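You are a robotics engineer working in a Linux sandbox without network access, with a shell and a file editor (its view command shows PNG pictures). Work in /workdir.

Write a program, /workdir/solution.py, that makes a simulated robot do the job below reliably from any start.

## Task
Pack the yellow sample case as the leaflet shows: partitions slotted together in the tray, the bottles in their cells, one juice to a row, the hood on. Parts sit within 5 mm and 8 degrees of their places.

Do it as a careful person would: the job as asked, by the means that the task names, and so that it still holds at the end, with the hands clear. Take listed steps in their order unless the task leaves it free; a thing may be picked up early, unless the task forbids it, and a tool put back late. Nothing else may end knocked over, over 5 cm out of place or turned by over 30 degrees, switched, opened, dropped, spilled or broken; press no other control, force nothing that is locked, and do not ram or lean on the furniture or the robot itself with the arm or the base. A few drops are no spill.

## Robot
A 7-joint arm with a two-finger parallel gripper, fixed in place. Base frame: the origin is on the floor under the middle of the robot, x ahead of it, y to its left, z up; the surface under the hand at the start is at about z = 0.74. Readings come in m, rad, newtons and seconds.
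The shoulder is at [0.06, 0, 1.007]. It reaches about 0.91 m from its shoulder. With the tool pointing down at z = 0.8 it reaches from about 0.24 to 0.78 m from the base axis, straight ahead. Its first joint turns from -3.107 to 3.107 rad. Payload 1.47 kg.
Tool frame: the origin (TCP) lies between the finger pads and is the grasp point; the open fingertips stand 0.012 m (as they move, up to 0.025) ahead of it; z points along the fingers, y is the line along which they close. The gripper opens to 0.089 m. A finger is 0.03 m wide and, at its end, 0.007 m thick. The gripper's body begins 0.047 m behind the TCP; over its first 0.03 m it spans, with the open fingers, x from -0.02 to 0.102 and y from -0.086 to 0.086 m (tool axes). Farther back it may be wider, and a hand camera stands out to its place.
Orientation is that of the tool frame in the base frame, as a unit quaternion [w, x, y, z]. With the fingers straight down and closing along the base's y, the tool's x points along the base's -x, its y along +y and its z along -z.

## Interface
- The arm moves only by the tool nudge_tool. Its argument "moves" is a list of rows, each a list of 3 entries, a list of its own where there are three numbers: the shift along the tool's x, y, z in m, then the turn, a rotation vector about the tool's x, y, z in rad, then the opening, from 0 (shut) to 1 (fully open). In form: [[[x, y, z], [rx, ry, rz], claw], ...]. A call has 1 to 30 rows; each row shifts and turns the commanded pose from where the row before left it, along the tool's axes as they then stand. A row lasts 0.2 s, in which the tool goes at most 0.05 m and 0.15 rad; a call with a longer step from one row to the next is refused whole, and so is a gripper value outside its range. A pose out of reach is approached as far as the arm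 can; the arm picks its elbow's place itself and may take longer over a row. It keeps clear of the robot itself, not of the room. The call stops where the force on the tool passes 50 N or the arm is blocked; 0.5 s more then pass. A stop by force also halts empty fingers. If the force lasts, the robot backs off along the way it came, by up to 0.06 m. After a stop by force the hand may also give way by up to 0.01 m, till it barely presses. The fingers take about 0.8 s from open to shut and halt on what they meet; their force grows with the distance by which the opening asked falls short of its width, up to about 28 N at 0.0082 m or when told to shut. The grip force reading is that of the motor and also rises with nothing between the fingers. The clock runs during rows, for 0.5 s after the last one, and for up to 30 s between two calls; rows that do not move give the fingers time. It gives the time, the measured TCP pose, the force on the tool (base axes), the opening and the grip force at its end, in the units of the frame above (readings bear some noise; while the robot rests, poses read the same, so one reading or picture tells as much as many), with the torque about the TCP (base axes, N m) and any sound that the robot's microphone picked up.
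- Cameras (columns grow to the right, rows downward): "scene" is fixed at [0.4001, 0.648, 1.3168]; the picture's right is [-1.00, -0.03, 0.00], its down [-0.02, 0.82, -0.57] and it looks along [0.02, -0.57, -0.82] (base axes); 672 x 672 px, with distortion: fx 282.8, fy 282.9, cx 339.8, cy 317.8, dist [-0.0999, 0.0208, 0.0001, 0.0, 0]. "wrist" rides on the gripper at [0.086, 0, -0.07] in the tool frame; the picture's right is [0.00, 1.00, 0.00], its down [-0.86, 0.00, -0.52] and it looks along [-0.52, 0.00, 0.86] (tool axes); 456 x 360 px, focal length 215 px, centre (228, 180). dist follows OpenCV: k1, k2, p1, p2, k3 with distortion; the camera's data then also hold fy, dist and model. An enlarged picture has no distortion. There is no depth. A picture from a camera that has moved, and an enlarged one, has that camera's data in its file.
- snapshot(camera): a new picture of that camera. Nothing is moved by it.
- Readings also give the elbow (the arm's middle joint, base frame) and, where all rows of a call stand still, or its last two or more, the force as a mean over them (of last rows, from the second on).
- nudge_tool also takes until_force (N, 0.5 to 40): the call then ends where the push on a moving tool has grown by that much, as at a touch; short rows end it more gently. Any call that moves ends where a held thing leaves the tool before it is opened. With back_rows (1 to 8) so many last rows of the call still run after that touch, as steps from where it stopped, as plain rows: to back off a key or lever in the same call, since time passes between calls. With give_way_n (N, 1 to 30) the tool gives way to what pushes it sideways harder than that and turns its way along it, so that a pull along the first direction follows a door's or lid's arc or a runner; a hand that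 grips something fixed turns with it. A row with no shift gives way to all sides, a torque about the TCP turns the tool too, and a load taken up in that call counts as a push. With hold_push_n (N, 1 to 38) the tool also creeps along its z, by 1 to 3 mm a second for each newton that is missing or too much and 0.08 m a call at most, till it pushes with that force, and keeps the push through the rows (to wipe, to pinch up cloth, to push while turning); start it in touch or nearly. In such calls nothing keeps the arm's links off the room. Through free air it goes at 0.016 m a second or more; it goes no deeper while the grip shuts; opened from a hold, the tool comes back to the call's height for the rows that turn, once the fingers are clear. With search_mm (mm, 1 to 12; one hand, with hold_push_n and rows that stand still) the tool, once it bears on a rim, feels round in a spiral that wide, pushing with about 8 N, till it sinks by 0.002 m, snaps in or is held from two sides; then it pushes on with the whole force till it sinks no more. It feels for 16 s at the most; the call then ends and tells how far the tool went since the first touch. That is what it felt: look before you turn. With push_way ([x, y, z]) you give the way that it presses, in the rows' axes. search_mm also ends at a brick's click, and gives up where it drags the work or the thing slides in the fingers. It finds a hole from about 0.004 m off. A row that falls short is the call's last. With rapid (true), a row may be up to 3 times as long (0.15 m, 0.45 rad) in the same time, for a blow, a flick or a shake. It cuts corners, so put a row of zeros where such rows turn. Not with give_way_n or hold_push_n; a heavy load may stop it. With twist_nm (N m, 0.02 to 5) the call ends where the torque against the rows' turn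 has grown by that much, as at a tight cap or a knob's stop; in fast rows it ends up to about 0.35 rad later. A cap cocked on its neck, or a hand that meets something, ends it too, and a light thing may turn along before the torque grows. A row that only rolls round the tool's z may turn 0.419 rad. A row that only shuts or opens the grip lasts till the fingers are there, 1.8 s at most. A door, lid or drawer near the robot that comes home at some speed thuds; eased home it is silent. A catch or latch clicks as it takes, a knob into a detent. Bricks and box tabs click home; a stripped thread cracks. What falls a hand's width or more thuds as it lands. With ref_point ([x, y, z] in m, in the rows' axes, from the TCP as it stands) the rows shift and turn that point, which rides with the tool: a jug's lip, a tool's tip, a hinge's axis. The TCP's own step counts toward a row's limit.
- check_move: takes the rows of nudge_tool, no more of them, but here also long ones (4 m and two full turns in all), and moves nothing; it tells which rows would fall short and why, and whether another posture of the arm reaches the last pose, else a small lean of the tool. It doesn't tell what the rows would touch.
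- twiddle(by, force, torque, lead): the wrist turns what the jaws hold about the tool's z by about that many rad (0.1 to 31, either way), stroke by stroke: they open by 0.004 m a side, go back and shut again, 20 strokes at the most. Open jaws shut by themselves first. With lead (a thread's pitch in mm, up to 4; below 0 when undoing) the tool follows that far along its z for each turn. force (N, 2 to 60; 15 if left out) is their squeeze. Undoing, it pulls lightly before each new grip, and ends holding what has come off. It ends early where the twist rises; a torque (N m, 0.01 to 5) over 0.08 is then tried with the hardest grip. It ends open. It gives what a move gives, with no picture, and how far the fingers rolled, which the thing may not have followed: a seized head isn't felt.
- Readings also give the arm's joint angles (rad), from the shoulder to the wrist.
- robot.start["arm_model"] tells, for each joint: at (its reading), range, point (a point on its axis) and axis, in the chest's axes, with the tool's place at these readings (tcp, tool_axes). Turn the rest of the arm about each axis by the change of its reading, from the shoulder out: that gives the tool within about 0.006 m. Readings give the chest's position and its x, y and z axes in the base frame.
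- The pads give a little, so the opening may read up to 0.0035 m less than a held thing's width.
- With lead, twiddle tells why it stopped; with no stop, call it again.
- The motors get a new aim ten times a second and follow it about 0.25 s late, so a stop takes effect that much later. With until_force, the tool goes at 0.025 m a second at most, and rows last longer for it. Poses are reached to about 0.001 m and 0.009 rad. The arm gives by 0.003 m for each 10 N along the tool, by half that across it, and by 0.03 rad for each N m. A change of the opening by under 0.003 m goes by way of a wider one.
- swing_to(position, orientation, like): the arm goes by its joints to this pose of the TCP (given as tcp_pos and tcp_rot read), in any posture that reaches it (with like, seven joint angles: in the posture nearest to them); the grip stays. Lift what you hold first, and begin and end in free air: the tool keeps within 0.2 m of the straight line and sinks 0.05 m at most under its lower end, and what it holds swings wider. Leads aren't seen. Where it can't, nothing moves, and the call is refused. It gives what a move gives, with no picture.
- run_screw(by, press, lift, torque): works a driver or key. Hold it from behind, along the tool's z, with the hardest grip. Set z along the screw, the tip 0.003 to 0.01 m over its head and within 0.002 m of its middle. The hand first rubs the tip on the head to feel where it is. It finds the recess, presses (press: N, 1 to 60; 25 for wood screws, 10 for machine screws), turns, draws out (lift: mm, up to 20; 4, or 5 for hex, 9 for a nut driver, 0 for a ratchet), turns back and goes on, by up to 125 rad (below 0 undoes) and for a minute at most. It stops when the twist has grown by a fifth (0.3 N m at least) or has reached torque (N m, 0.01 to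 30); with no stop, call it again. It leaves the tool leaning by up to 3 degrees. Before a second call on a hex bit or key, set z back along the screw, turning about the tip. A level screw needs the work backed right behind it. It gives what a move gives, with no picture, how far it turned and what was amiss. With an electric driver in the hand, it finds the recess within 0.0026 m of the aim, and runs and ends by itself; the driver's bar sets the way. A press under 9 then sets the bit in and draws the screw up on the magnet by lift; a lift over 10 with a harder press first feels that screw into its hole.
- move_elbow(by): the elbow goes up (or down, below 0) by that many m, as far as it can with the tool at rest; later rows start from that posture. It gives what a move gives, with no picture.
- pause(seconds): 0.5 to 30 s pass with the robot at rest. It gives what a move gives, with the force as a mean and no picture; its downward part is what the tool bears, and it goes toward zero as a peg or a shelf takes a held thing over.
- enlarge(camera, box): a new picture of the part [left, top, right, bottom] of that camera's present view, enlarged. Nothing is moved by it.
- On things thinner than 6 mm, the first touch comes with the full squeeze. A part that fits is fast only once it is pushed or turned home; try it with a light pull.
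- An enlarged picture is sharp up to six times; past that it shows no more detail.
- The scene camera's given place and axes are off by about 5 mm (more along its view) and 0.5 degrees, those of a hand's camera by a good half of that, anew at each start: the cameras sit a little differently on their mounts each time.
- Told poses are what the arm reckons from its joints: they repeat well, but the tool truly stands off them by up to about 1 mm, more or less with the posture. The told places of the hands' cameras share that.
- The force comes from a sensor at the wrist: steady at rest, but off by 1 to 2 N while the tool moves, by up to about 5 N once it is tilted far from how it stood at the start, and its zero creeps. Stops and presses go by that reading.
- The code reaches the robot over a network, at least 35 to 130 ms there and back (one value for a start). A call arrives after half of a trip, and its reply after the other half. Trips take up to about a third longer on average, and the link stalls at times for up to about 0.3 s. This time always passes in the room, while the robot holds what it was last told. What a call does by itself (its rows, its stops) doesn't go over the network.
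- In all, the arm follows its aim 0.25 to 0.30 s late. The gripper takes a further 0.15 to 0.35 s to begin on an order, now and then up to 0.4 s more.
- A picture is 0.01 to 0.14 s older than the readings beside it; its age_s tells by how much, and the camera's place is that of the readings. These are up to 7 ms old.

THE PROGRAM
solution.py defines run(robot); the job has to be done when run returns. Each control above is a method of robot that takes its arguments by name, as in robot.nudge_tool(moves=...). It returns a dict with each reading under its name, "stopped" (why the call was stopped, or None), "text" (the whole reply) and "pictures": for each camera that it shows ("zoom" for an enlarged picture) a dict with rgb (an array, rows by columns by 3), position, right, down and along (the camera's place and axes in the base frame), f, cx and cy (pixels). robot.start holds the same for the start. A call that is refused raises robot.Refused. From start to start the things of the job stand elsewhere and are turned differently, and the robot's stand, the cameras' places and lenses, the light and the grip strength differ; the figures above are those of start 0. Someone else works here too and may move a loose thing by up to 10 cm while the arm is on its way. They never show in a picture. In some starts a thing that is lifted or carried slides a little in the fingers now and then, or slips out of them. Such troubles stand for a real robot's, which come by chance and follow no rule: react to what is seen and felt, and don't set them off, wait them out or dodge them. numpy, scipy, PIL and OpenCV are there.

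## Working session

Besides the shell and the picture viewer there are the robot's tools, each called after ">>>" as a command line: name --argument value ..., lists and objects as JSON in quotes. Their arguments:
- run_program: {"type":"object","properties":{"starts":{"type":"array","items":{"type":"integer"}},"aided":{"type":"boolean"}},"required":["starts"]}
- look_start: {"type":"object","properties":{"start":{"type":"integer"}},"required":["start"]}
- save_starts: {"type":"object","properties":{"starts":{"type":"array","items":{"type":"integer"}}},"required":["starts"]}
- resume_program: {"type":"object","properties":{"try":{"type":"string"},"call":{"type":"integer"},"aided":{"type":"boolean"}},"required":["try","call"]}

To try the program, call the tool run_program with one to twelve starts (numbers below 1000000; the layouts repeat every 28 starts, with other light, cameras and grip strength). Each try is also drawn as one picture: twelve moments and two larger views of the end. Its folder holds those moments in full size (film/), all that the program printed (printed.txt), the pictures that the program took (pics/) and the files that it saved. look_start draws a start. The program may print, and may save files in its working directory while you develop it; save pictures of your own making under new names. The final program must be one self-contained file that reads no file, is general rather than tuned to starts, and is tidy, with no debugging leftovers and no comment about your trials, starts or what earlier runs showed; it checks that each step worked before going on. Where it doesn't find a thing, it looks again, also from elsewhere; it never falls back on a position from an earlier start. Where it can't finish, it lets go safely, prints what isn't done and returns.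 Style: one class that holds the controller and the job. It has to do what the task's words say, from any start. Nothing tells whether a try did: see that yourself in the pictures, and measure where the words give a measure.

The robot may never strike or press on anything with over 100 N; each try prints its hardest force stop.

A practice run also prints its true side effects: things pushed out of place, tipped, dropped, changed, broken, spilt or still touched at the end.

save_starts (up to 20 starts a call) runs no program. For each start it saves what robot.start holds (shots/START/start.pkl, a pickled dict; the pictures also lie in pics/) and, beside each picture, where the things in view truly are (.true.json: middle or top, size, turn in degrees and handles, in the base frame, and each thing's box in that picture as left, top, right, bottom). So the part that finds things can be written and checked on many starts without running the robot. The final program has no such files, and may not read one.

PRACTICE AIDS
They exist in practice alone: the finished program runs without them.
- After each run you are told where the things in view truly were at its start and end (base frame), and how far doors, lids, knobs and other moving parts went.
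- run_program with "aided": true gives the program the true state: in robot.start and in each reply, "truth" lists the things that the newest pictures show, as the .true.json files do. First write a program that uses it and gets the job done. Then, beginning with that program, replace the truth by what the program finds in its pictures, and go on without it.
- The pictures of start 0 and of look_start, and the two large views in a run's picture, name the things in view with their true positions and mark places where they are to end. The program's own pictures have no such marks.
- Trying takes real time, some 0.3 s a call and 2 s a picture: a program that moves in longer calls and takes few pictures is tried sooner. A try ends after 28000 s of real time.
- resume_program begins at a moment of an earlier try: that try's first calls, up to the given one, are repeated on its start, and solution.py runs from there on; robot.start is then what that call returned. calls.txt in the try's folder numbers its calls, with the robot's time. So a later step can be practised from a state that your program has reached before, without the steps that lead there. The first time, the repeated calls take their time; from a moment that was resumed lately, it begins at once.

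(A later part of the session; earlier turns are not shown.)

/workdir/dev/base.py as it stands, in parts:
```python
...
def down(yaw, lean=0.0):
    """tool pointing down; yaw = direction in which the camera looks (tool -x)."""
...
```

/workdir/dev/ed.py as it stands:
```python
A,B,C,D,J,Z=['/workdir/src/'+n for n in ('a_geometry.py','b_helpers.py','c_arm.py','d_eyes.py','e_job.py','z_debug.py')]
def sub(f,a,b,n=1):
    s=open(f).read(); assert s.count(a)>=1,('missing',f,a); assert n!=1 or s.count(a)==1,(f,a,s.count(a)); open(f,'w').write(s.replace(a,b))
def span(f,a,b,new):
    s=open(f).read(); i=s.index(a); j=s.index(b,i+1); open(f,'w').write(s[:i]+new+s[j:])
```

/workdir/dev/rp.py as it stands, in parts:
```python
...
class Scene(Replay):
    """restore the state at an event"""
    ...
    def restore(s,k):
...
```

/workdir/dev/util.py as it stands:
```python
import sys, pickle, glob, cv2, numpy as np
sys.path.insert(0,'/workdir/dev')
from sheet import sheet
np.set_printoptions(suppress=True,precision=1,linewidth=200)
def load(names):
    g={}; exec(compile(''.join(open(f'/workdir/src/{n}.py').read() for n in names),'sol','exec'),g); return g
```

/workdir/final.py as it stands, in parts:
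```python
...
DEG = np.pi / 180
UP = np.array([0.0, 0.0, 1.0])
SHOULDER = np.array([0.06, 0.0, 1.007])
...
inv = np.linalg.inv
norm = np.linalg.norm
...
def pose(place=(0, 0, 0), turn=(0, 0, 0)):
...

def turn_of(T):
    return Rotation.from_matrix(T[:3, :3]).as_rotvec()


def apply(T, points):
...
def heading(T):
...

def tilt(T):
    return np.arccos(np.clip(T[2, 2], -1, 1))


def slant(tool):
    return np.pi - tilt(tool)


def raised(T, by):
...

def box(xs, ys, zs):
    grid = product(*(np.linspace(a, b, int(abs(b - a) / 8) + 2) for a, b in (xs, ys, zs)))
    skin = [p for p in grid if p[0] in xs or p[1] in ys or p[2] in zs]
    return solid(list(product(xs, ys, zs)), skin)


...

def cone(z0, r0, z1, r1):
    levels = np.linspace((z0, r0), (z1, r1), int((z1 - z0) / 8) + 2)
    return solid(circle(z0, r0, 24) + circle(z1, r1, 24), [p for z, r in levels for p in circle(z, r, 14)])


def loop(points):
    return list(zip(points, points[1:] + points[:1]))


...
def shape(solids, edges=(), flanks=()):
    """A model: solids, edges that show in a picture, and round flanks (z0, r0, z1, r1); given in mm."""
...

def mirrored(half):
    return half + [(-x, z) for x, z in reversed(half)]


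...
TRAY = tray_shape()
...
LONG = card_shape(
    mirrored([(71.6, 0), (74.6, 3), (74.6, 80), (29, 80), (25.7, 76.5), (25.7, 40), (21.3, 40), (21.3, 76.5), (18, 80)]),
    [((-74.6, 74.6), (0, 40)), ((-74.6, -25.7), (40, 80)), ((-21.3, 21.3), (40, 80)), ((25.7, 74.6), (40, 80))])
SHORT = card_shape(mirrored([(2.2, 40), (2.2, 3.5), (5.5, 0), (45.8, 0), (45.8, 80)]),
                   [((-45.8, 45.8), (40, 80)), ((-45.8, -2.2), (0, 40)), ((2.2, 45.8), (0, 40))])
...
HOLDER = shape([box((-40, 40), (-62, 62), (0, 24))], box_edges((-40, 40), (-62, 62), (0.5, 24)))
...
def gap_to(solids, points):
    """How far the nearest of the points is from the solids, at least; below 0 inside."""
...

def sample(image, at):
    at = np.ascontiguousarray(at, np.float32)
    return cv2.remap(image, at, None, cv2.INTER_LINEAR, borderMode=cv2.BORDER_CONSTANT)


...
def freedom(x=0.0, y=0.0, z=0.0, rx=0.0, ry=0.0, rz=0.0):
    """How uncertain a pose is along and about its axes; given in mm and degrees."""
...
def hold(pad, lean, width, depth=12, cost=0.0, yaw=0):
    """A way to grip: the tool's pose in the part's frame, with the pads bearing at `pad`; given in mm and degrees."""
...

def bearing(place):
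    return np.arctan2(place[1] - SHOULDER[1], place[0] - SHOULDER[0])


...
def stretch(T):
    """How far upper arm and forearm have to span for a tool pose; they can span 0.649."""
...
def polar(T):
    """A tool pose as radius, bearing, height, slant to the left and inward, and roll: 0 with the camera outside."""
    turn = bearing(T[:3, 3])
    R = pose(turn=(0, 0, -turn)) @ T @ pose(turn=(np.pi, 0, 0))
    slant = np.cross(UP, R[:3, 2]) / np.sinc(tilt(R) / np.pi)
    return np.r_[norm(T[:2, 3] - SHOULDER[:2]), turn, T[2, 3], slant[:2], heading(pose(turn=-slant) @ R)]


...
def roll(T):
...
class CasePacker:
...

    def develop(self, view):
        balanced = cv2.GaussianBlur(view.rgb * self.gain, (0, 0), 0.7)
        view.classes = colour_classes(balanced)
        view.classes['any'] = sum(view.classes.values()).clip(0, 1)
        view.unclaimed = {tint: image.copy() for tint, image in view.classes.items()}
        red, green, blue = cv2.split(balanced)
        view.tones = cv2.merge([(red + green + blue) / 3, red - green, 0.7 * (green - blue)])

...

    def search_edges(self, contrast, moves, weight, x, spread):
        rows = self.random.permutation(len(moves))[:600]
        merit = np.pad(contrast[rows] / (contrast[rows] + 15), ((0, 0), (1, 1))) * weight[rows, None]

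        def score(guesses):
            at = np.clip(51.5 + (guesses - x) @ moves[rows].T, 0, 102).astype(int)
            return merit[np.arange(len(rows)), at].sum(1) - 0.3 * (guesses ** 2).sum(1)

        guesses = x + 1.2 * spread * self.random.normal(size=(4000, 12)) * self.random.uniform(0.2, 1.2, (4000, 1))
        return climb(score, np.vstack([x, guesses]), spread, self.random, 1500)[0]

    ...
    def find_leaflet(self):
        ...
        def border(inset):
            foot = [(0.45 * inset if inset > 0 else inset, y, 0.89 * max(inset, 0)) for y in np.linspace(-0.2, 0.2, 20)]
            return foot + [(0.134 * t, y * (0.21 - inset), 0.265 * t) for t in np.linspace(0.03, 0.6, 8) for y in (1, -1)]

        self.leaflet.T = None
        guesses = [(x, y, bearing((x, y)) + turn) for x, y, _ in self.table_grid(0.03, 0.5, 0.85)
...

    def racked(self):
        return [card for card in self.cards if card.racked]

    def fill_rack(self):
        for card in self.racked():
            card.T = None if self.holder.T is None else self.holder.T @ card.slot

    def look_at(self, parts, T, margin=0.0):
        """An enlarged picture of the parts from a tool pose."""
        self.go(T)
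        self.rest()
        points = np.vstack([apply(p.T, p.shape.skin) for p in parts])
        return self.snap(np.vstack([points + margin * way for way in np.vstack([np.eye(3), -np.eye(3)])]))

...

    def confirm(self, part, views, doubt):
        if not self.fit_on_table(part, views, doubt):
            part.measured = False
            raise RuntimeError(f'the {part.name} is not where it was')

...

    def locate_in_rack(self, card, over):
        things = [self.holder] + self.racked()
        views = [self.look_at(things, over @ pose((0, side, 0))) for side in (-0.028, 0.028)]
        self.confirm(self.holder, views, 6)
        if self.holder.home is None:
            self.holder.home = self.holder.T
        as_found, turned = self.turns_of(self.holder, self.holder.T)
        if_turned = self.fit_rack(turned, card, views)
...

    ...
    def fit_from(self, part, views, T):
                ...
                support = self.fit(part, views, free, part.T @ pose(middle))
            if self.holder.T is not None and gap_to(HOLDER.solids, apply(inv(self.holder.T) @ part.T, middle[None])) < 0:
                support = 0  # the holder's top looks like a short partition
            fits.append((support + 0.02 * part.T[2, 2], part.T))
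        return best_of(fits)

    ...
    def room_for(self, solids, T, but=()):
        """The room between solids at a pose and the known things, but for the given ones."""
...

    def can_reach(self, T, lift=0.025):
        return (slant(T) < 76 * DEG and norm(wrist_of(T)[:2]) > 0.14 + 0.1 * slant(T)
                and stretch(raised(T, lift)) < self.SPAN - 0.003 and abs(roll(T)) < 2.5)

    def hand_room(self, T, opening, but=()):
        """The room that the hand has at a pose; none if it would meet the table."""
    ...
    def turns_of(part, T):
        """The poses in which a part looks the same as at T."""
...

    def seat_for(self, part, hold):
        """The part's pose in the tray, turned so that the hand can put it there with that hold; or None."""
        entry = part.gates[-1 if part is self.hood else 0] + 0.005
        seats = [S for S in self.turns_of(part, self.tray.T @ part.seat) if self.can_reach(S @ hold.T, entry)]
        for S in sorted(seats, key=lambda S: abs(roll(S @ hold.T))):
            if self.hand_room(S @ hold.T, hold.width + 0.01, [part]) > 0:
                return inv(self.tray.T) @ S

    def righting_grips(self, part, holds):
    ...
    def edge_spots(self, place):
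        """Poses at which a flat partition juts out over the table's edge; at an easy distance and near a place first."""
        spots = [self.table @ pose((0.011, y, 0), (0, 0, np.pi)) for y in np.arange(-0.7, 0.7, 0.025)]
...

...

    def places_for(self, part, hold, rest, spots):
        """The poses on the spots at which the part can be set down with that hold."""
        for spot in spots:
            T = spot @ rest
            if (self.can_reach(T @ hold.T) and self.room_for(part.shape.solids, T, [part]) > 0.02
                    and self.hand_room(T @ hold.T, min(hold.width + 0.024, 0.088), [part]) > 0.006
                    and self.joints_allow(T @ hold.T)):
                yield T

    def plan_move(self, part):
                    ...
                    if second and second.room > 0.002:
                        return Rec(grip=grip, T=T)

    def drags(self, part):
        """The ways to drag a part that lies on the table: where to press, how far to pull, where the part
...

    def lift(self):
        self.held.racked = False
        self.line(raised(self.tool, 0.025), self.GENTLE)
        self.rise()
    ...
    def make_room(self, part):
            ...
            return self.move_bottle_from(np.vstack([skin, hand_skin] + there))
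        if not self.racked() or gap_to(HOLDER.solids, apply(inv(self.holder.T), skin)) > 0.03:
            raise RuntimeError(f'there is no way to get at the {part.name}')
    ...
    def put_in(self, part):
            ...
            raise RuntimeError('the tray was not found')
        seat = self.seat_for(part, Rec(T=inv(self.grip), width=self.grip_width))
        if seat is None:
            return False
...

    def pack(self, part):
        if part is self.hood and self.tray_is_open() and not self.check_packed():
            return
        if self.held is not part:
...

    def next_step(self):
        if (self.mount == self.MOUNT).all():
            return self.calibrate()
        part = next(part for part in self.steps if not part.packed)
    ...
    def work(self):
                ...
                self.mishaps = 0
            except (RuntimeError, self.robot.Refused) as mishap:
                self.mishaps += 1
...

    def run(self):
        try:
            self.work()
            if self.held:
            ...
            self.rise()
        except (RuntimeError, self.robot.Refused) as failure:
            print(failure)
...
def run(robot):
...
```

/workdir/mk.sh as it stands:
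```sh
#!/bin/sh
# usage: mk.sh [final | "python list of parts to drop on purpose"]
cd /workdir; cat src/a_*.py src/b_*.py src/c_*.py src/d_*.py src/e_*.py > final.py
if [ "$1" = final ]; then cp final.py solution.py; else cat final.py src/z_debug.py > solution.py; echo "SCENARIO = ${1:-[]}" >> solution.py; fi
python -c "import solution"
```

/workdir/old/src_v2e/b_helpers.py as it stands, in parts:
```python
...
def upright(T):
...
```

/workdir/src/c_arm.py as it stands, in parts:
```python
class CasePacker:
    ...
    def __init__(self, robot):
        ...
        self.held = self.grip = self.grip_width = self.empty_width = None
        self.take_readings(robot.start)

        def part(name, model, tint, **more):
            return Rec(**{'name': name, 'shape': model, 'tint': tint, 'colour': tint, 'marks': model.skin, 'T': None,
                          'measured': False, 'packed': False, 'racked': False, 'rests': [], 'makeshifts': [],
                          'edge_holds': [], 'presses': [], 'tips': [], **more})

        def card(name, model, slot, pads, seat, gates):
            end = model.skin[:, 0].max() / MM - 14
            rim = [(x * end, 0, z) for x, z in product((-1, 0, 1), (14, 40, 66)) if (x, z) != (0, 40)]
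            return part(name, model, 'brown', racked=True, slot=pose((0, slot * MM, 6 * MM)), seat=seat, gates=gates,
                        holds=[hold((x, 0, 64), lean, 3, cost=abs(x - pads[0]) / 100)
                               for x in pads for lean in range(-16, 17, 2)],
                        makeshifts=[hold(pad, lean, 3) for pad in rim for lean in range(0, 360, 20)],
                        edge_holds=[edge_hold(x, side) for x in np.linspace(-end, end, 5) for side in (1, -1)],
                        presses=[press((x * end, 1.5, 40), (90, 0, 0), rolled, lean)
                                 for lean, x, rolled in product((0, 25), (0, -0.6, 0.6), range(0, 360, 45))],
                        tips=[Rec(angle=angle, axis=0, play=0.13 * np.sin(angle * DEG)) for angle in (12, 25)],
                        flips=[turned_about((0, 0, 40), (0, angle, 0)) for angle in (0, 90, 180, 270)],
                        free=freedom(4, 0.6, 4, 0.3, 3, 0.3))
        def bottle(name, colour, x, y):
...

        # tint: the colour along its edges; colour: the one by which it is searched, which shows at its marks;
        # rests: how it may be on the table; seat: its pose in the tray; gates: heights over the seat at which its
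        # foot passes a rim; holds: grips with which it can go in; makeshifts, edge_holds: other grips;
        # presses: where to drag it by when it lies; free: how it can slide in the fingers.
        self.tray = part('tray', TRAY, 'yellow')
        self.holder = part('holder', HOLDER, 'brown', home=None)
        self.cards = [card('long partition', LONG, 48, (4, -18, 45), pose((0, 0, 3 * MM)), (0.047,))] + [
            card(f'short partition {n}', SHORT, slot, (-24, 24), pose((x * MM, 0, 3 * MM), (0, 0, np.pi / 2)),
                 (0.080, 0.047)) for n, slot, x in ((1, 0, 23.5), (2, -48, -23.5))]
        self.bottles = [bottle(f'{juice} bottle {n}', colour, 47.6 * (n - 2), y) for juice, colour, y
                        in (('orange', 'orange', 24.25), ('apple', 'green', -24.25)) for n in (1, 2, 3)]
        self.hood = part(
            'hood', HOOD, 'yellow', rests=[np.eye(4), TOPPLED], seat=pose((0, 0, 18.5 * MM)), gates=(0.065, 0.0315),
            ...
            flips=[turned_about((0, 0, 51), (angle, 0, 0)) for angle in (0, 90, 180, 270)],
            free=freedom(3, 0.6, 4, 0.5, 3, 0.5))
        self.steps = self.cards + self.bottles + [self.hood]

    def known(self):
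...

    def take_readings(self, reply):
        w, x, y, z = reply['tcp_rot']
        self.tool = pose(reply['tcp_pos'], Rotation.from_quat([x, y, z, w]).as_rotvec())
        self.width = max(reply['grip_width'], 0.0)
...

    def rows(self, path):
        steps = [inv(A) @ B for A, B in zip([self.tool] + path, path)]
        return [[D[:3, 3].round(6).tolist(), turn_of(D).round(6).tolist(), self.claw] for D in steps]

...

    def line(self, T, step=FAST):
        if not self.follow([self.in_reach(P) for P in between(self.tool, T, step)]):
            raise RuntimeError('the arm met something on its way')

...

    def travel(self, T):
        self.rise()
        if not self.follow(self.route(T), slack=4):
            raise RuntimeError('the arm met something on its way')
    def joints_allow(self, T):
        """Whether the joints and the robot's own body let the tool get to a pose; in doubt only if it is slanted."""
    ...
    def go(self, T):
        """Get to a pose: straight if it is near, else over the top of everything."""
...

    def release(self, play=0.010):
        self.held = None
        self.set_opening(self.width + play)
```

```bash
cd /workdir && cat > /tmp/e1.py <<'E'
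from ed import *
sub(A,'''    mirrored([(71.6, 0), (74.6, 3), (74.6, 80), (29, 80), (25.7, 76.5), (25.7, 40), (21.3, 40), (21.3, 76.5), (18, 80)]),
''','''    mirrored([(71.6, 0), (74.6, 3), (74.6, 80), (29, 80), (25.7, 76.5), (25.7, 40),
              (21.3, 40), (21.3, 76.5), (18, 80)]),
''')
sub(A,'''def tilt(T):
''','''def tilt(T):
    """How far a part is from upright."""
''')
sub(A,'''def slant(tool):
''','''def slant(tool):
    """How far the tool is from pointing straight down."""
''')
sub(A,'''def turn_of(T):
''','''def turn_of(T):
    """The rotation vector of a pose."""
''')
sub(A,'''def box(xs, ys, zs):
''','''def box(xs, ys, zs):
    """A solid box between two limits on each axis; given in mm."""
''')
sub(A,'''def cone(z0, r0, z1, r1):
''','''def cone(z0, r0, z1, r1):
    """A round solid between two heights, each with its radius; given in mm."""
''')
sub(A,'''def loop(points):
''','''def loop(points):
    """The edges that lead round through the points."""
''')
sub(A,'''def mirrored(half):
''','''def mirrored(half):
    """A symmetric outline from its right half."""
''')
sub(B,'''def sample(image, at):
''','''def sample(image, at):
    """The picture's values between its pixels; 0 outside it."""
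''')
sub(B,'''def bearing(place):
''','''def bearing(place):
    """The direction of a place from the shoulder."""
''')
sub(B,'''    slant = np.cross(UP, R[:3, 2]) / np.sinc(tilt(R) / np.pi)
    return np.r_[norm(T[:2, 3] - SHOULDER[:2]), turn, T[2, 3], slant[:2], heading(pose(turn=-slant) @ R)]''',
'''    lean = np.cross(UP, R[:3, 2]) / np.sinc(tilt(R) / np.pi)
    return np.r_[norm(T[:2, 3] - SHOULDER[:2]), turn, T[2, 3], lean[:2], heading(pose(turn=-lean) @ R)]''')
sub(C,'''        # tint: the colour along its edges; colour: the one by which it is searched, which shows at its marks;
        # rests: how it may be on the table; seat: its pose in the tray; gates: heights over the seat at which its
        # foot passes a rim; holds: grips with which it can go in; makeshifts, edge_holds: other grips;
        # presses: where to drag it by when it lies; free: how it can slide in the fingers.
''','')
sub(C,'''        self.take_readings(robot.start)

        def part(name, model, tint, **more):
''','''        self.take_readings(robot.start)
        self.tray, self.holder, self.cards, self.bottles, self.hood = self.describe_things()
        self.steps = self.cards + self.bottles + [self.hood]

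    @staticmethod
    def describe_things():
        """Records of the tray, the holder, the partitions, the bottles and the hood. Each holds:

        T: its pose, once it has been found     measured, packed, racked: how far the job has got with it
        tint: the colour along its edges        colour, marks: the colour to search it by, and where that shows
        rests: how it may be on the table       flips: the turns after which it looks much the same
        seat: its pose in the tray              gates: the heights over the seat at which its foot passes a rim
        slot: its pose in the holder            free: how it can slide in the fingers
        holds: grips with which it can go in    makeshifts, edge_holds: other grips
        presses: where to drag it by            tips: how far askew it can be gripped when it lies
        """

        def part(name, model, tint, **more):
''')
sub(C,'''        self.tray = part('tray', TRAY, 'yellow')
        self.holder = part('holder', HOLDER, 'brown', home=None)
        self.cards = [card(''','''        cards = [card(''')
sub(C,'''        self.bottles = [bottle(f'{juice} bottle {n}', colour, 47.6 * (n - 2), y) for juice, colour, y
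                        in (('orange', 'orange', 24.25), ('apple', 'green', -24.25)) for n in (1, 2, 3)]
        self.hood = part(''','''        bottles = [bottle(f'{juice} bottle {n}', colour, 47.6 * (n - 2), y) for juice, colour, y
                   in (('orange', 'orange', 24.25), ('apple', 'green', -24.25)) for n in (1, 2, 3)]
        hood = part(''')
sub(C,'''            free=freedom(3, 0.6, 4, 0.5, 3, 0.5))
        self.steps = self.cards + self.bottles + [self.hood]
''','''            free=freedom(3, 0.6, 4, 0.5, 3, 0.5))
        return part('tray', TRAY, 'yellow'), part('holder', HOLDER, 'brown', home=None), cards, bottles, hood
''')
sub(C,'''    def take_readings(self, reply):
''','''    def take_readings(self, reply):
        """Note the tool's pose, the opening and the force; a held part goes with the tool."""
''')
sub(C,'''    def rows(self, path):
''','''    def rows(self, path):
        """The rows that lead the tool from where it is through these poses."""
''')
sub(C,'''    def line(self, T, step=FAST):
''','''    def line(self, T, step=FAST):
        """Go straight to a pose."""
''')
sub(C,'''    def travel(self, T):
''','''    def travel(self, T):
        """Get to over a pose by way of the free air above everything."""
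''')
sub(C,'''    def release(self, play=0.010):
''','''    def release(self, play=0.010):
        """Open the fingers just enough to let go."""
''')
sub(D,'''    def develop(self, view):
''','''    def develop(self, view):
        """Balance a picture, and derive its colour classes and the tones in which edges are looked for."""
''')
sub(D,'''    def search_edges(self, contrast, moves, weight, x, spread):
''','''    def search_edges(self, contrast, moves, weight, x, spread):
        """Random search for the move that brings the most edge points onto edges of the picture."""
''')
sub(D,'''            foot = [(0.45 * inset if inset > 0 else inset, y, 0.89 * max(inset, 0)) for y in np.linspace(-0.2, 0.2, 20)]
            return foot + [(0.134 * t, y * (0.21 - inset), 0.265 * t) for t in np.linspace(0.03, 0.6, 8) for y in (1, -1)]
''','''            foot = [(0.45 * inset if inset > 0 else inset, y, 0.89 * max(inset, 0)) for y in np.linspace(-0.2, 0.2, 20)]
            sides = [(0.134 * t, y * (0.21 - inset), 0.265 * t) for t in np.linspace(0.03, 0.6, 8) for y in (1, -1)]
            return foot + sides
''')
sub(D,'''    def fill_rack(self):
''','''    def fill_rack(self):
        """Suppose each racked partition in its slot."""
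''')
sub(D,'''    def racked(self):
''','''    def racked(self):
        """The partitions that still stand in the holder."""
''')
sub(D,'''    def confirm(self, part, views, doubt):
''','''    def confirm(self, part, views, doubt):
        """Refine where a thing stands; it is a mishap if it is not there."""
''')
sub(D,'''    def locate_in_rack(self, card, over):
''','''    def locate_in_rack(self, card, over):
        """Measure the holder and a partition in it, from both sides of a tool pose."""
''')
sub(D,'''            if self.holder.T is not None and gap_to(HOLDER.solids, apply(inv(self.holder.T) @ part.T, middle[None])) < 0:
                support = 0  # the holder's top looks like a short partition
''','''            if self.gap_to_holder(apply(part.T, middle[None])) < 0:  # the holder's top looks like a short partition
                support = 0
''')
sub(D,'''    def look_at(self, parts, T, margin=0.0):''','''    def gap_to_holder(self, points):
        return 1.0 if self.holder.T is None else gap_to(HOLDER.solids, apply(inv(self.holder.T), points))

    def look_at(self, parts, T, margin=0.0):''')
sub(J,"gap_to(HOLDER.solids, apply(inv(self.holder.T), skin)) > 0.03","self.gap_to_holder(skin) > 0.03")
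sub(J,'''"""Poses at which a flat partition juts out over the table's edge; at an easy distance and near a place first."""''',
'''"""Poses at which a flat partition juts out over the table's edge; handy ones near a place first."""''')
sub(J,'''    def can_reach(self, T, lift=0.025):
''','''    def can_reach(self, T, lift=0.025):
        """Whether the arm is at ease at a tool pose and that far above it."""
''')
sub(J,'''    def lift(self):
''','''    def lift(self):
        """Lift the held part clear of everything."""
''')
sub(J,'''    def pack(self, part):
''','''    def pack(self, part):
        """Fetch a part, put it in and check that it sits; before the hood goes on, all is checked again."""
''')
sub(J,'''    def next_step(self):
''','''    def next_step(self):
        """Calibrate the camera, or pack the first part that is not yet in."""
''')
sub(J,'''    def run(self):
        try:''','''    def run(self):
        """Do the job, leave the hand empty and clear, and say how it went."""
        try:''')
sub(J,'''    def seat_for(self, part, hold):
        """The part's pose in the tray, turned so that the hand can put it there with that hold; or None."""
        entry = part.gates[-1 if part is self.hood else 0] + 0.005
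        seats = [S for S in self.turns_of(part, self.tray.T @ part.seat) if self.can_reach(S @ hold.T, entry)]
        for S in sorted(seats, key=lambda S: abs(roll(S @ hold.T))):
            if self.hand_room(S @ hold.T, hold.width + 0.01, [part]) > 0:
                return inv(self.tray.T) @ S
''','''    def seat_for(self, part, way):
        """The part's pose in the tray, turned so that the hand can put it there, held that way; or None."""
        entry = part.gates[-1 if part is self.hood else 0] + 0.005
        seats = [S for S in self.turns_of(part, self.tray.T @ part.seat) if self.can_reach(S @ way.T, entry)]
        for S in sorted(seats, key=lambda S: abs(roll(S @ way.T))):
            if self.hand_room(S @ way.T, way.width + 0.01, [part]) > 0:
                return inv(self.tray.T) @ S
        return None
''')
sub(J,'''    def places_for(self, part, hold, rest, spots):
        """The poses on the spots at which the part can be set down with that hold."""
        for spot in spots:
            T = spot @ rest
            if (self.can_reach(T @ hold.T) and self.room_for(part.shape.solids, T, [part]) > 0.02
                    and self.hand_room(T @ hold.T, min(hold.width + 0.024, 0.088), [part]) > 0.006
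                    and self.joints_allow(T @ hold.T)):
''','''    def places_for(self, part, way, rest, spots):
        """The poses on the spots at which the part can be set down, held that way."""
        for spot in spots:
            T = spot @ rest
            if (self.can_reach(T @ way.T) and self.room_for(part.shape.solids, T, [part]) > 0.02
                    and self.hand_room(T @ way.T, min(way.width + 0.024, 0.088), [part]) > 0.006
                    and self.joints_allow(T @ way.T)):
''')
sub(J,'''                        return Rec(grip=grip, T=T)
''','''                        return Rec(grip=grip, T=T)
        return None
''')
sub(J,"except (RuntimeError, self.robot.Refused) as mishap:","except (RuntimeError, ValueError, self.robot.Refused) as mishap:")
sub(J,"except (RuntimeError, self.robot.Refused) as failure:","except (RuntimeError, ValueError, self.robot.Refused) as failure:")
E
PYTHONPATH=dev python /tmp/e1.py && ./mk.sh && awk 'length>120{print FILENAME": "FNR": "length}' src/[a-e]_*.py; sed -n 12,85p src/c_arm.py
```

```text
    PATIENCE = 14  # how many steps may go wrong before the job is given up
    SPAN = 0.641  # the most that the arm is asked to stretch
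    FAST, GENTLE, CREEP = 0.035, 0.012, 0.0015  # way per row: in free air, among things, into a fit

    def __init__(self, robot):
        self.robot = robot
        self.random = np.random.default_rng(0)
        self.mount = self.MOUNT.copy()
        self.gain = np.ones(3, np.float32)
        self.table_tone = None
        self.table = np.eye(4)  # on its front edge, with x across the table
        self.leaflet = Rec(shape=LEAFLET, T=None)
        self.overview = []
        self.mishaps = 0  # in a row
        self.claw = 1.0
        self.held = self.grip = self.grip_width = self.empty_width = None
        self.take_readings(robot.start)
        self.tray, self.holder, self.cards, self.bottles, self.hood = self.describe_things()
        self.steps = self.cards + self.bottles + [self.hood]

    @staticmethod
    def describe_things():
        """Records of the tray, the holder, the partitions, the bottles and the hood. Each holds:

        T: its pose, once it has been found     measured, packed, racked: how far the job has got with it
        tint: the colour along its edges        colour, marks: the colour to search it by, and where that shows
        rests: how it may be on the table       flips: the turns after which it looks much the same
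        seat: its pose in the tray              gates: the heights over the seat at which its foot passes a rim
        slot: its pose in the holder            free: how it can slide in the fingers
        holds: grips with which it can go in    makeshifts, edge_holds: other grips
        presses: where to drag it by            tips: how far askew it can be gripped when it lies
        """

        def part(name, model, tint, **more):
            return Rec(**{'name': name, 'shape': model, 'tint': tint, 'colour': tint, 'marks': model.skin, 'T': None,
                          'measured': False, 'packed': False, 'racked': False, 'rests': [], 'makeshifts': [],
                          'edge_holds': [], 'presses': [], 'tips': [], **more})

        def card(name, model, slot, pads, seat, gates):
            end = model.skin[:, 0].max() / MM - 14
            rim = [(x * end, 0, z) for x, z in product((-1, 0, 1), (14, 40, 66)) if (x, z) != (0, 40)]
            return part(name, model, 'brown', racked=True, slot=pose((0, slot * MM, 6 * MM)), seat=seat, gates=gates,
                        holds=[hold((x, 0, 64), lean, 3, cost=abs(x - pads[0]) / 100)
                               for x in pads for lean in range(-16, 17, 2)],
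                        makeshifts=[hold(pad, lean, 3) for pad in rim for lean in range(0, 360, 20)],
                        edge_holds=[edge_hold(x, side) for x in np.linspace(-end, end, 5) for side in (1, -1)],
                        presses=[press((x * end, 1.5, 40), (90, 0, 0), rolled, lean)
                                 for lean, x, rolled in product((0, 25), (0, -0.6, 0.6), range(0, 360, 45))],
                        tips=[Rec(angle=angle, axis=0, play=0.13 * np.sin(angle * DEG)) for angle in (12, 25)],
                        flips=[turned_about((0, 0, 40), (0, angle, 0)) for angle in (0, 90, 180, 270)],
                        free=freedom(4, 0.6, 4, 0.3, 3, 0.3))

        def bottle(name, colour, x, y):
            return part(name, BOTTLE, 'any', colour=colour, marks=LABEL_AND_CAP, rests=[np.eye(4), LYING],
                        seat=pose((x * MM, y * MM, 3 * MM)), gates=(0.080, 0.047),
                        holds=[hold((0, 0, 103), lean, 28) for lean in range(-15, 46, 3)],
                        makeshifts=[hold((0, 0, z), lean, 42, 16, abs(z - 56) / 150)
                                    for z in (25, 56) for lean in range(-180, 180, 15)],
                        presses=[press((17, 0, z), (0, -90, 0), rolled) for z in (45, 20, 58) for rolled in (0, 180)],
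                        flips=[turned_about((0, 0, 56), (0, angle, 0)) for angle in (0, 180)],
                        free=freedom(3, 0.7, 4, 1.5, 3))

        cards = [card('long partition', LONG, 48, (4, -18, 45), pose((0, 0, 3 * MM)), (0.047,))] + [
            card(f'short partition {n}', SHORT, slot, (-24, 24), pose((x * MM, 0, 3 * MM), (0, 0, np.pi / 2)),
                 (0.080, 0.047)) for n, slot, x in ((1, 0, 23.5), (2, -48, -23.5))]
        bottles = [bottle(f'{juice} bottle {n}', colour, 47.6 * (n - 2), y) for juice, colour, y
                   in (('orange', 'orange', 24.25), ('apple', 'green', -24.25)) for n in (1, 2, 3)]
        hood = part(
            'hood', HOOD, 'yellow', rests=[np.eye(4), TOPPLED], seat=pose((0, 0, 18.5 * MM)), gates=(0.065, 0.0315),
            holds=[hold((0, 0, z), lean, 6, cost=(z - 118) / 20) for z in (118, 123) for lean in range(-16, 17, 2)],
            makeshifts=[hold((0, 0, 121), lean, 6) for lean in range(-60, 61, 15)]
            + [hold((x, y, 8), lean, 3, yaw=90) for x, y in product((-82, 82), (-15, 0, 15))
               for lean in range(135, 226, 15)],
            presses=[press((x, 54 * side, 50), (90 * side, 0, 0), rolled)
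```

>>> run_program --starts '[377,378,379,380,381,382,383,384,385,386,387,388]'

```text
start 377: the program ran to its end; ended at 790 s after 552 calls; force stops 0; side effects: none; picture: runs/052_start377/film.png
truly, at the start (base frame, m): shelf tray middle [0.372, 0.543, 0.765], turned -35.0 degrees; long partition middle [0.242, 0.765, 0.786], turned -23.0 degrees; short partition middle [0.205, 0.677, 0.786], turned -23.0 degrees; short partition middle [0.224, 0.721, 0.786], turned -23.0 degrees; orange juice bottle middle [0.359, 0.342, 0.796], turned 24.0 degrees; orange juice bottle middle [0.282, 0.479, 0.796], turned -167.0 degrees; orange juice bottle middle [0.079, 0.655, 0.796], turned -109.0 degrees; apple juice bottle middle [0.522, 0.32, 0.796], turned 126.0 degrees; apple juice bottle middle [0.584, 0.468, 0.796], turned -138.0 degrees; apple juice bottle middle [0.495, 0.592, 0.796], turned 43.0 degrees; case hood middle [0.692, 0.207, 0.805], turned -98.0 degrees
truly, at the end (base frame, m): shelf tray middle [0.371, 0.543, 0.765], turned -34.0 degrees; case hood middle [0.371, 0.543, 0.824], turned -34.0 degrees; partition holder middle [0.22, 0.72, 0.752], turned -21.0 degrees; leaflet middle [0.683, 0.621, 0.873], turned -48.0 degrees
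the orange bottle 1 slipped out of the fingers; looking again
the apple bottle 3 slipped out of the fingers; looking again
The case is packed.

start 378: the program ran to its end; ended at 557 s after 428 calls; force stops 0; side effects: none; picture: runs/052_start378/film.png
truly, at the start (base frame, m): shelf tray middle [0.467, 0.131, 0.765], turned 9.0 degrees; long partition middle [0.471, 0.406, 0.786], turned -109.0 degrees; short partition middle [0.38, 0.438, 0.786], turned -109.0 degrees; short partition middle [0.425, 0.422, 0.786], turned -109.0 degrees; orange juice bottle middle [0.618, 0.035, 0.796], turned -170.0 degrees; orange juice bottle middle [0.501, 0.291, 0.796], turned -77.0 degrees; orange juice bottle middle [0.348, 0.236, 0.796], turned -79.0 degrees; apple juice bottle middle [0.368, -0.118, 0.796], turned -116.0 degrees; apple juice bottle middle [0.361, 0.029, 0.796], turned -82.0 degrees; apple juice bottle middle [0.629, 0.308, 0.796], turned 44.0 degrees; case hood middle [0.519, -0.096, 0.805], turned -98.0 degrees
truly, at the end (base frame, m): shelf tray middle [0.468, 0.13, 0.765], turned 9.0 degrees; case hood middle [0.468, 0.13, 0.824], turned 9.0 degrees; leaflet middle [0.794, 0.166, 0.873], turned -94.0 degrees; partition holder middle [0.424, 0.422, 0.752], turned -109.0 degrees
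The case is packed.

start 379: the program ran to its end; ended at 798 s after 556 calls; force stops 0; side effects: none; picture: runs/052_start379/film.png
truly, at the start (base frame, m): shelf tray middle [0.348, 0.612, 0.765], turned 151.0 degrees; long partition middle [0.105, 0.696, 0.786], turned -62.0 degrees; short partition middle [0.02, 0.65, 0.786], turned -62.0 degrees; short partition middle [0.063, 0.673, 0.786], turned -62.0 degrees; orange juice bottle middle [0.261, 0.487, 0.796], turned 145.0 degrees; orange juice bottle middle [0.247, 0.774, 0.796], turned 147.0 degrees; orange juice bottle middle [0.18, 0.58, 0.796], turned -172.0 degrees; apple juice bottle middle [0.356, 0.367, 0.796], turned -130.0 degrees; apple juice bottle middle [0.312, 0.441, 0.796], turned -70.0 degrees; apple juice bottle middle [0.162, 0.486, 0.796], turned -162.0 degrees; case hood middle [0.549, 0.347, 0.805], turned -131.0 degrees
truly, at the end (base frame, m): case hood middle [0.349, 0.614, 0.824], turned -29.0 degrees; leaflet middle [0.556, 0.702, 0.873], turned -53.0 degrees; partition holder middle [0.061, 0.672, 0.752], turned -61.0 degrees
truly, parts that move: pump button slides from 0 (shut) to 4 (open) mm: -0 at the start, -0 to -0 on the way, -0 at the end
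the orange bottle 2 does not go in; looking again
the orange bottle 3 slipped out of the fingers; looking again
The case is packed.

start 380: the program ran to its end; ended at 560 s after 428 calls; force stops 0; side effects: none; picture: runs/052_start380/film.png
truly, at the start (base frame, m): shelf tray middle [0.342, 0.495, 0.765], turned -91.0 degrees; long partition middle [0.111, 0.723, 0.786], turned -27.0 degrees; short partition middle [0.068, 0.637, 0.786], turned -27.0 degrees; short partition middle [0.089, 0.68, 0.786], turned -27.0 degrees; orange juice bottle middle [0.308, 0.738, 0.796], turned -114.0 degrees; orange juice bottle middle [0.153, 0.538, 0.796], turned -126.0 degrees; orange juice bottle middle [0.423, 0.61, 0.796], turned 104.0 degrees; apple juice bottle middle [0.42, 0.297, 0.796], turned 171.0 degrees; apple juice bottle middle [0.483, 0.368, 0.796], turned 56.0 degrees; apple juice bottle middle [0.522, 0.531, 0.796], turned 0.0 degrees; case hood middle [0.641, 0.317, 0.805], turned -29.0 degrees
truly, at the end (base frame, m): case hood middle [0.344, 0.497, 0.824], turned 89.0 degrees; leaflet middle [0.53, 0.763, 0.873], turned -51.0 degrees; partition holder middle [0.088, 0.677, 0.752], turned -28.0 degrees
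The case is packed.

start 381: the program ran to its end; ended at 572 s after 431 calls; force stops 0; side effects: none; picture: runs/052_start381/film.png
truly, at the start (base frame, m): shelf tray middle [0.299, 0.439, 0.765], turned 157.0 degrees; long partition middle [0.143, 0.729, 0.786], turned -51.0 degrees; short partition middle [0.068, 0.669, 0.786], turned -51.0 degrees; short partition middle [0.106, 0.699, 0.786], turned -51.0 degrees; orange juice bottle middle [0.205, 0.577, 0.796], turned -180.0 degrees; orange juice bottle middle [0.018, 0.611, 0.796], turned -44.0 degrees; orange juice bottle middle [0.337, 0.583, 0.796], turned 135.0 degrees; apple juice bottle middle [0.209, 0.361, 0.796], turned -105.0 degrees; apple juice bottle middle [0.081, 0.503, 0.796], turned 13.0 degrees; apple juice bottle middle [0.403, 0.286, 0.796], turned -79.0 degrees; case hood middle [0.583, 0.178, 0.805], turned -147.0 degrees
truly, at the end (base frame, m): case hood middle [0.3, 0.438, 0.824], turned 156.0 degrees; leaflet middle [0.604, 0.574, 0.873], turned -55.0 degrees; partition holder middle [0.104, 0.698, 0.752], turned -51.0 degrees
The case is packed.

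start 382: the program ran to its end; ended at 519 s after 428 calls; force stops 0; side effects: none; picture: runs/052_start382/film.png
truly, at the start (base frame, m): shelf tray middle [0.512, 0.157, 0.765], turned -85.0 degrees; long partition middle [0.459, 0.408, 0.786], turned -87.0 degrees; short partition middle [0.363, 0.403, 0.786], turned -87.0 degrees; short partition middle [0.411, 0.405, 0.786], turned -87.0 degrees; orange juice bottle middle [0.387, 0.301, 0.796], turned -139.0 degrees; orange juice bottle middle [0.64, 0.486, 0.796], turned -117.0 degrees; orange juice bottle middle [0.495, 0.011, 0.796], turned -76.0 degrees; apple juice bottle middle [0.34, -0.132, 0.796], turned 4.0 degrees; apple juice bottle middle [0.382, 0.196, 0.796], turned 35.0 degrees; apple juice bottle middle [0.537, 0.284, 0.796], turned -115.0 degrees; case hood middle [0.597, -0.195, 0.805], turned 70.0 degrees; partition holder middle [0.409, 0.405, 0.752], turned -87.0 degrees
truly, at the end (base frame, m): shelf tray middle [0.511, 0.157, 0.765], turned -85.0 degrees; case hood middle [0.511, 0.158, 0.824], turned -85.0 degrees; leaflet middle [0.786, 0.163, 0.873], turned -100.0 degrees; partition holder middle [0.409, 0.405, 0.752], turned -87.0 degrees
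The case is packed.

start 383: the program ran to its end; ended at 576 s after 461 calls; force stops 0; side effects: none; picture: runs/052_start383/film.png
truly, at the start (base frame, m): shelf tray middle [0.42, 0.438, 0.765], turned -54.0 degrees; long partition middle [0.164, 0.671, 0.786], turned -37.0 degrees; short partition middle [0.105, 0.595, 0.786], turned -37.0 degrees; short partition middle [0.134, 0.633, 0.786], turned -37.0 degrees; orange juice bottle middle [0.199, 0.551, 0.796], turned 21.0 degrees; orange juice bottle middle [0.518, 0.289, 0.796], turned 163.0 degrees; orange juice bottle middle [0.273, 0.668, 0.796], turned -125.0 degrees; apple juice bottle middle [0.276, 0.425, 0.796], turned -102.0 degrees; apple juice bottle middle [0.347, 0.288, 0.796], turned 133.0 degrees; apple juice bottle middle [0.507, 0.499, 0.796], turned 33.0 degrees; case hood middle [0.625, 0.171, 0.805], turned 175.0 degrees; leaflet middle [0.672, 0.553, 0.873], turned -45.0 degrees
truly, at the end (base frame, m): shelf tray middle [0.42, 0.438, 0.765], turned -54.0 degrees; case hood middle [0.421, 0.439, 0.824], turned -54.0 degrees; leaflet middle [0.672, 0.553, 0.873], turned -45.0 degrees; partition holder middle [0.133, 0.632, 0.752], turned -38.0 degrees
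the apple bottle 1 slipped out of the fingers; looking again
The case is packed.

start 384: the program ran to its end; ended at 567 s after 430 calls; force stops 0; side effects: none; picture: runs/052_start384/film.png
truly, at the start (base frame, m): shelf tray middle [0.253, 0.65, 0.765], turned -52.0 degrees; long partition middle [0.121, 0.641, 0.786], turned -35.0 degrees; short partition middle [0.067, 0.562, 0.786], turned -35.0 degrees; short partition middle [0.094, 0.601, 0.786], turned -35.0 degrees; orange juice bottle middle [0.024, 0.484, 0.796], turned 99.0 degrees; orange juice bottle middle [0.324, 0.347, 0.796], turned -110.0 degrees; orange juice bottle middle [0.285, 0.454, 0.796], turned -36.0 degrees; apple juice bottle middle [0.139, 0.423, 0.796], turned 6.0 degrees; apple juice bottle middle [0.35, 0.25, 0.796], turned 147.0 degrees; apple juice bottle middle [0.443, 0.409, 0.796], turned 117.0 degrees; case hood middle [0.66, 0.225, 0.805], turned 133.0 degrees; partition holder middle [0.093, 0.6, 0.752], turned -35.0 degrees
truly, at the end (base frame, m): case hood middle [0.251, 0.65, 0.824], turned -53.0 degrees; partition holder middle [0.094, 0.6, 0.752], turned -34.0 degrees; leaflet middle [0.536, 0.654, 0.873], turned -54.0 degrees
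The case is packed.

start 385: the program ran to its end; ended at 704 s after 505 calls; force stops 0; side effects: none; picture: runs/052_start385/film.png
truly, at the start (base frame, m): shelf tray middle [0.533, 0.139, 0.765], turned -180.0 degrees; long partition middle [0.605, 0.425, 0.786], turned -118.0 degrees; short partition middle [0.521, 0.47, 0.786], turned -118.0 degrees; short partition middle [0.563, 0.448, 0.786], turned -118.0 degrees; orange juice bottle middle [0.455, 0.602, 0.796], turned -75.0 degrees; orange juice bottle middle [0.518, 0.329, 0.796], turned -24.0 degrees; orange juice bottle middle [0.539, 0.562, 0.796], turned 69.0 degrees; apple juice bottle middle [0.677, 0.071, 0.796], turned -36.0 degrees; apple juice bottle middle [0.661, 0.256, 0.796], turned 31.0 degrees; apple juice bottle middle [0.442, 0.036, 0.796], turned -50.0 degrees; case hood middle [0.591, -0.114, 0.805], turned -64.0 degrees
truly, at the end (base frame, m): shelf tray middle [0.534, 0.139, 0.765], turned -180.0 degrees; case hood middle [0.534, 0.138, 0.824], turned 0.0 degrees; leaflet middle [0.888, 0.172, 0.873], turned -79.0 degrees; partition holder middle [0.562, 0.448, 0.752], turned -118.0 degrees
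the orange bottle 2 slipped out of the fingers; looking again
The case is packed.

start 386: the program ran to its end; ended at 715 s after 518 calls; force stops 0; side effects: none; picture: runs/052_start386/film.png
truly, at the start (base frame, m): shelf tray middle [0.207, 0.586, 0.765], turned 53.0 degrees; long partition middle [0.093, 0.732, 0.786], turned -58.0 degrees; short partition middle [0.011, 0.68, 0.786], turned -58.0 degrees; short partition middle [0.052, 0.706, 0.786], turned -58.0 degrees; orange juice bottle middle [0.382, 0.613, 0.796], turned -128.0 degrees; orange juice bottle middle [0.178, 0.748, 0.796], turned -68.0 degrees; orange juice bottle middle [0.447, 0.482, 0.796], turned 133.0 degrees; apple juice bottle middle [0.277, 0.406, 0.796], turned -166.0 degrees; apple juice bottle middle [0.363, 0.458, 0.796], turned -61.0 degrees; apple juice bottle middle [0.401, 0.535, 0.796], turned 171.0 degrees; case hood middle [0.563, 0.342, 0.805], turned -81.0 degrees; partition holder middle [0.051, 0.705, 0.752], turned -58.0 degrees
truly, at the end (base frame, m): case hood middle [0.207, 0.586, 0.824], turned -126.0 degrees; partition holder middle [0.051, 0.705, 0.752], turned -58.0 degrees; leaflet middle [0.467, 0.748, 0.873], turned -48.0 degrees
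the orange bottle 2 slipped out of the fingers; looking again
the hood slipped out of the fingers; looking again
The case is packed.

start 387: the program ran to its end; ended at 555 s after 428 calls; force stops 0; side effects: none; picture: runs/052_start387/film.png
truly, at the start (base frame, m): shelf tray middle [0.568, 0.236, 0.765], turned 51.0 degrees; long partition middle [0.504, 0.541, 0.786], turned -53.0 degrees; short partition middle [0.428, 0.483, 0.786], turned -53.0 degrees; short partition middle [0.466, 0.512, 0.786], turned -53.0 degrees; orange juice bottle middle [0.473, 0.097, 0.796], turned -157.0 degrees; orange juice bottle middle [0.549, 0.39, 0.796], turned 130.0 degrees; orange juice bottle middle [0.651, 0.508, 0.796], turned 117.0 degrees; apple juice bottle middle [0.389, 0.08, 0.796], turned -110.0 degrees; apple juice bottle middle [0.631, 0.369, 0.796], turned 168.0 degrees; apple juice bottle middle [0.414, 0.264, 0.796], turned -96.0 degrees; case hood middle [0.55, -0.046, 0.805], turned 178.0 degrees
truly, at the end (base frame, m): shelf tray middle [0.568, 0.236, 0.765], turned 51.0 degrees; case hood middle [0.569, 0.237, 0.824], turned -129.0 degrees; leaflet middle [0.829, 0.295, 0.873], turned -97.0 degrees; partition holder middle [0.465, 0.512, 0.752], turned -53.0 degrees
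The case is packed.

start 388: the program ran to its end; ended at 546 s after 428 calls; force stops 0; side effects: none; picture: runs/052_start388/film.png
truly, at the start (base frame, m): shelf tray middle [0.327, 0.339, 0.765], turned 46.0 degrees; long partition middle [0.201, 0.466, 0.786], turned -45.0 degrees; short partition middle [0.133, 0.399, 0.786], turned -45.0 degrees; short partition middle [0.167, 0.432, 0.786], turned -45.0 degrees; orange juice bottle middle [0.394, 0.448, 0.796], turned 105.0 degrees; orange juice bottle middle [0.466, 0.312, 0.796], turned 98.0 degrees; orange juice bottle middle [0.324, 0.616, 0.796], turned -119.0 degrees; apple juice bottle middle [0.344, 0.187, 0.796], turned 109.0 degrees; apple juice bottle middle [0.438, 0.106, 0.796], turned 11.0 degrees; apple juice bottle middle [0.416, 0.249, 0.796], turned 38.0 degrees; case hood middle [0.689, 0.089, 0.805], turned -88.0 degrees; partition holder middle [0.166, 0.431, 0.752], turned -45.0 degrees; leaflet middle [0.61, 0.502, 0.873], turned -50.0 degrees
truly, at the end (base frame, m): case hood middle [0.327, 0.339, 0.824], turned -134.0 degrees; partition holder middle [0.164, 0.429, 0.752], turned -46.0 degrees; leaflet middle [0.61, 0.502, 0.873], turned -50.0 degrees
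The case is packed.
```

```bash
cd /workdir && awk '/PACK orange bottle 1/,/PACK orange bottle 3/' runs/052_start379/log.txt | grep -v " tray " | cut -c1-175 | head -70
```

```text
PACK orange bottle 1 t216
  f39 t222 orange bottle 1  [43] 0.97 d [-2.1 -1.   0. ] [ 0.  0. -0.] 
   grasp orange bottle 1 slant 6 roll 0.00 stretch 0.488 w 27.6 F 22.9 z 854.1 [-0.3  0.   0. ] q [-0.6  0.5  0.7  1.8 -0.3  1.   0.2]
  f40 t244 orange bottle 1 HELD [44] 0.94 d [-0.5  0.7  0.4] [ 0.2  0.8 -0. ] 
  f42 t246 orange bottle 1 HELD [45] 0.98 d [0.1 0.  0. ] [ 0.  -0.1 -0. ] 
   t263 ['stopped in row 6: the force on the tool changed by'] [318.  656.4 856.8] [0.1 0.1 0.5]
  lower_in True left -0.1 [0.1 0.1 0.5]
  f45 t268 orange bottle 1  [46] 0.88 d [ 0.6 -1.1  1.7] [-0.4 -0.2  0. ] 
PACK orange bottle 2 t268
  f46 t278 orange bottle 2  [47] 0.88 d [ 1.3 -3.1  0. ] [ 0.  0. -0.] 
   grasp orange bottle 2 slant 3 roll 0.00 stretch 0.512 w 27.6 F 22.8 z 854.4 [ 0.  -0.2  0.4] q [-0.6  0.6  0.7  1.7 -0.4  0.9  0.3]
NOTE set_down orange bottle 2 [563.8 102.2 740. ] tilt 0 slant 3
   t299 ['stopped in row 10: the force on the tool changed b'] [563.8 102.5 856.2] [-0.2  0.3  0.5]
  f48 t317 long partition  [48, 49] 0.86 d [ 0.5 -0.2  0.3] [-0.1  0.1 -0. ] 
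  f49 t317 short partition 1  [48, 49] 0.77 d [ 0.3 -0.5  0.3] [ 0.2 -0.5 -0.2] 
  f50 t317 short partition 2  [48, 49] 0.76 d [0.3 0.2 0.2] [-0.  -0.4 -0.1] 
  f51 t317 orange bottle 1  [48, 49] 0.91 d [-1.2  0.9  0. ] [ 0.3  0.1 -0. ] 
TROUBLE t317 the orange bottle 2 does not go in []
SURVEY e1 [50, 51, 52, 53, 54, 55] y89 y94 y65 b79 g65 g0 g59 g0 g54 g0 o92 o27 o87 o4 table 398 45.3
PACK orange bottle 2 t344
  f52 t352 orange bottle 2  [56] 0.93 d [-0.8  1.8  0. ] [0. 0. 0.] 
   grasp orange bottle 2 slant 3 roll -0.00 stretch 0.434 w 27.6 F 22.5 z 855.2 [-0.2  0.   0.5] q [ 0.4  0.3 -0.5  2.1  0.2  0.8 -0.1]
  f53 t372 orange bottle 2 HELD [57] 0.85 d [ 0.8 -0.3 -0.4] [-0.3 -0.1 -0. ] 
  f55 t376 orange bottle 2 HELD [58] 0.80 d [ 0.  -0.1  0.2] [-0.1  0.2 -0. ] 
   t392 ['stopped in row 6: the force on the tool changed by'] [360.4 632.1 858. ] [-0.1  0.2  0.6]
  lower_in True left 0.0 [-0.1  0.2  0.6]
  f58 t398 orange bottle 2  [59] 0.92 d [0.2 1.8 0.4] [ 1.1 -0.1  0. ] 
PACK orange bottle 3 t398
```

```bash
cd /workdir/dev && export OMP_NUM_THREADS=1 && sed -n 40,60p rp.py; cat > t19.py <<'E'
from rp import *
r=Scene('052_start379'); r.restore(1)
p=r.bottles[1]
for way in p.holds[3:10]:
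    S=r.turns_of(p,r.tray.T@p.seat)
    S=sorted(S,key=lambda S:abs(roll(S@way.T)))
    print(round(slant(way.T)/DEG),[(round(stretch(raised(s@way.T,0.085)),4), round(r.hand_room(s@way.T,way.width+.01,[p]),4)) for s in S[:3]])
E
python t19.py
```

```text
        s.table,s.table_tone=e['table'],e['tone']; s.leaflet.T=e.get('leaflet'); s.overview=[s.view(n,e['mount']) for n in e['overview']]; s.gain=e['gain']
        for v in s.overview:
            s.develop(v); bare=v.in_sight&(v.classes['any']<.3); bright=v.tones[...,0]>1.6*s.table_tone; v.ground=np.float32(np.dstack([bare&bright,bare&~bright]))
        s.tool=e['tool']; s.e=e; return s.proto.get(e['part'])
6 [(np.float64(0.6801), np.float64(0.0022)), (np.float64(0.6779), np.float64(0.0015)), (np.float64(0.6779), np.float64(0.0037))]
3 [(np.float64(0.666), np.float64(0.0026)), (np.float64(0.6649), np.float64(0.0022)), (np.float64(0.6649), np.float64(0.0033))]
0 [(np.float64(0.6518), np.float64(0.003)), (np.float64(0.6518), np.float64(0.003)), (np.float64(0.6518), np.float64(0.003))]
3 [(np.float64(0.6377), np.float64(0.0028)), (np.float64(0.6388), np.float64(0.0033)), (np.float64(0.6388), np.float64(0.0021))]
6 [(np.float64(0.6236), np.float64(0.0026)), (np.float64(0.6258), np.float64(0.0033)), (np.float64(0.6258), np.float64(0.0012))]
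9 [(np.float64(0.6096), np.float64(0.0025)), (np.float64(0.6129), np.float64(0.0032)), (np.float64(0.6129), np.float64(0.0004))]
12 [(np.float64(0.5958), np.float64(0.0024)), (np.float64(0.6001), np.float64(0.0026)), (np.float64(0.6001), np.float64(-0.0004))]
```

```bash
cd /workdir && cat > /tmp/e2.py <<'E'
from ed import *
sub(J,'''    def can_reach(self, T, lift=0.025):''','''    def can_reach(self, T, lift=0.025, slack=0.0):''')
sub(J,"< self.SPAN - 0.003 and abs(roll(T)) < 2.5)","< self.SPAN - 0.003 + slack and abs(roll(T)) < 2.5)")
sub(J,"def seat_for(self, part, way):","def seat_for(self, part, way, slack=0.0):")
sub(J,"if self.can_reach(S @ way.T, entry)]","if self.can_reach(S @ way.T, entry, slack)]")
sub(J,"way.width + 0.01, [part]) > 0:","way.width + 0.01, [part]) > -slack:")
sub(J,"width=self.grip_width))\n        if seat is None:","width=self.grip_width), slack=0.0025)\n        if seat is None:")
E
PYTHONPATH=dev python /tmp/e2.py && ./mk.sh && awk 'length>120{print FILENAME": "FNR": "length}' src/[a-e]_*.py
```

```text
(no output)
```

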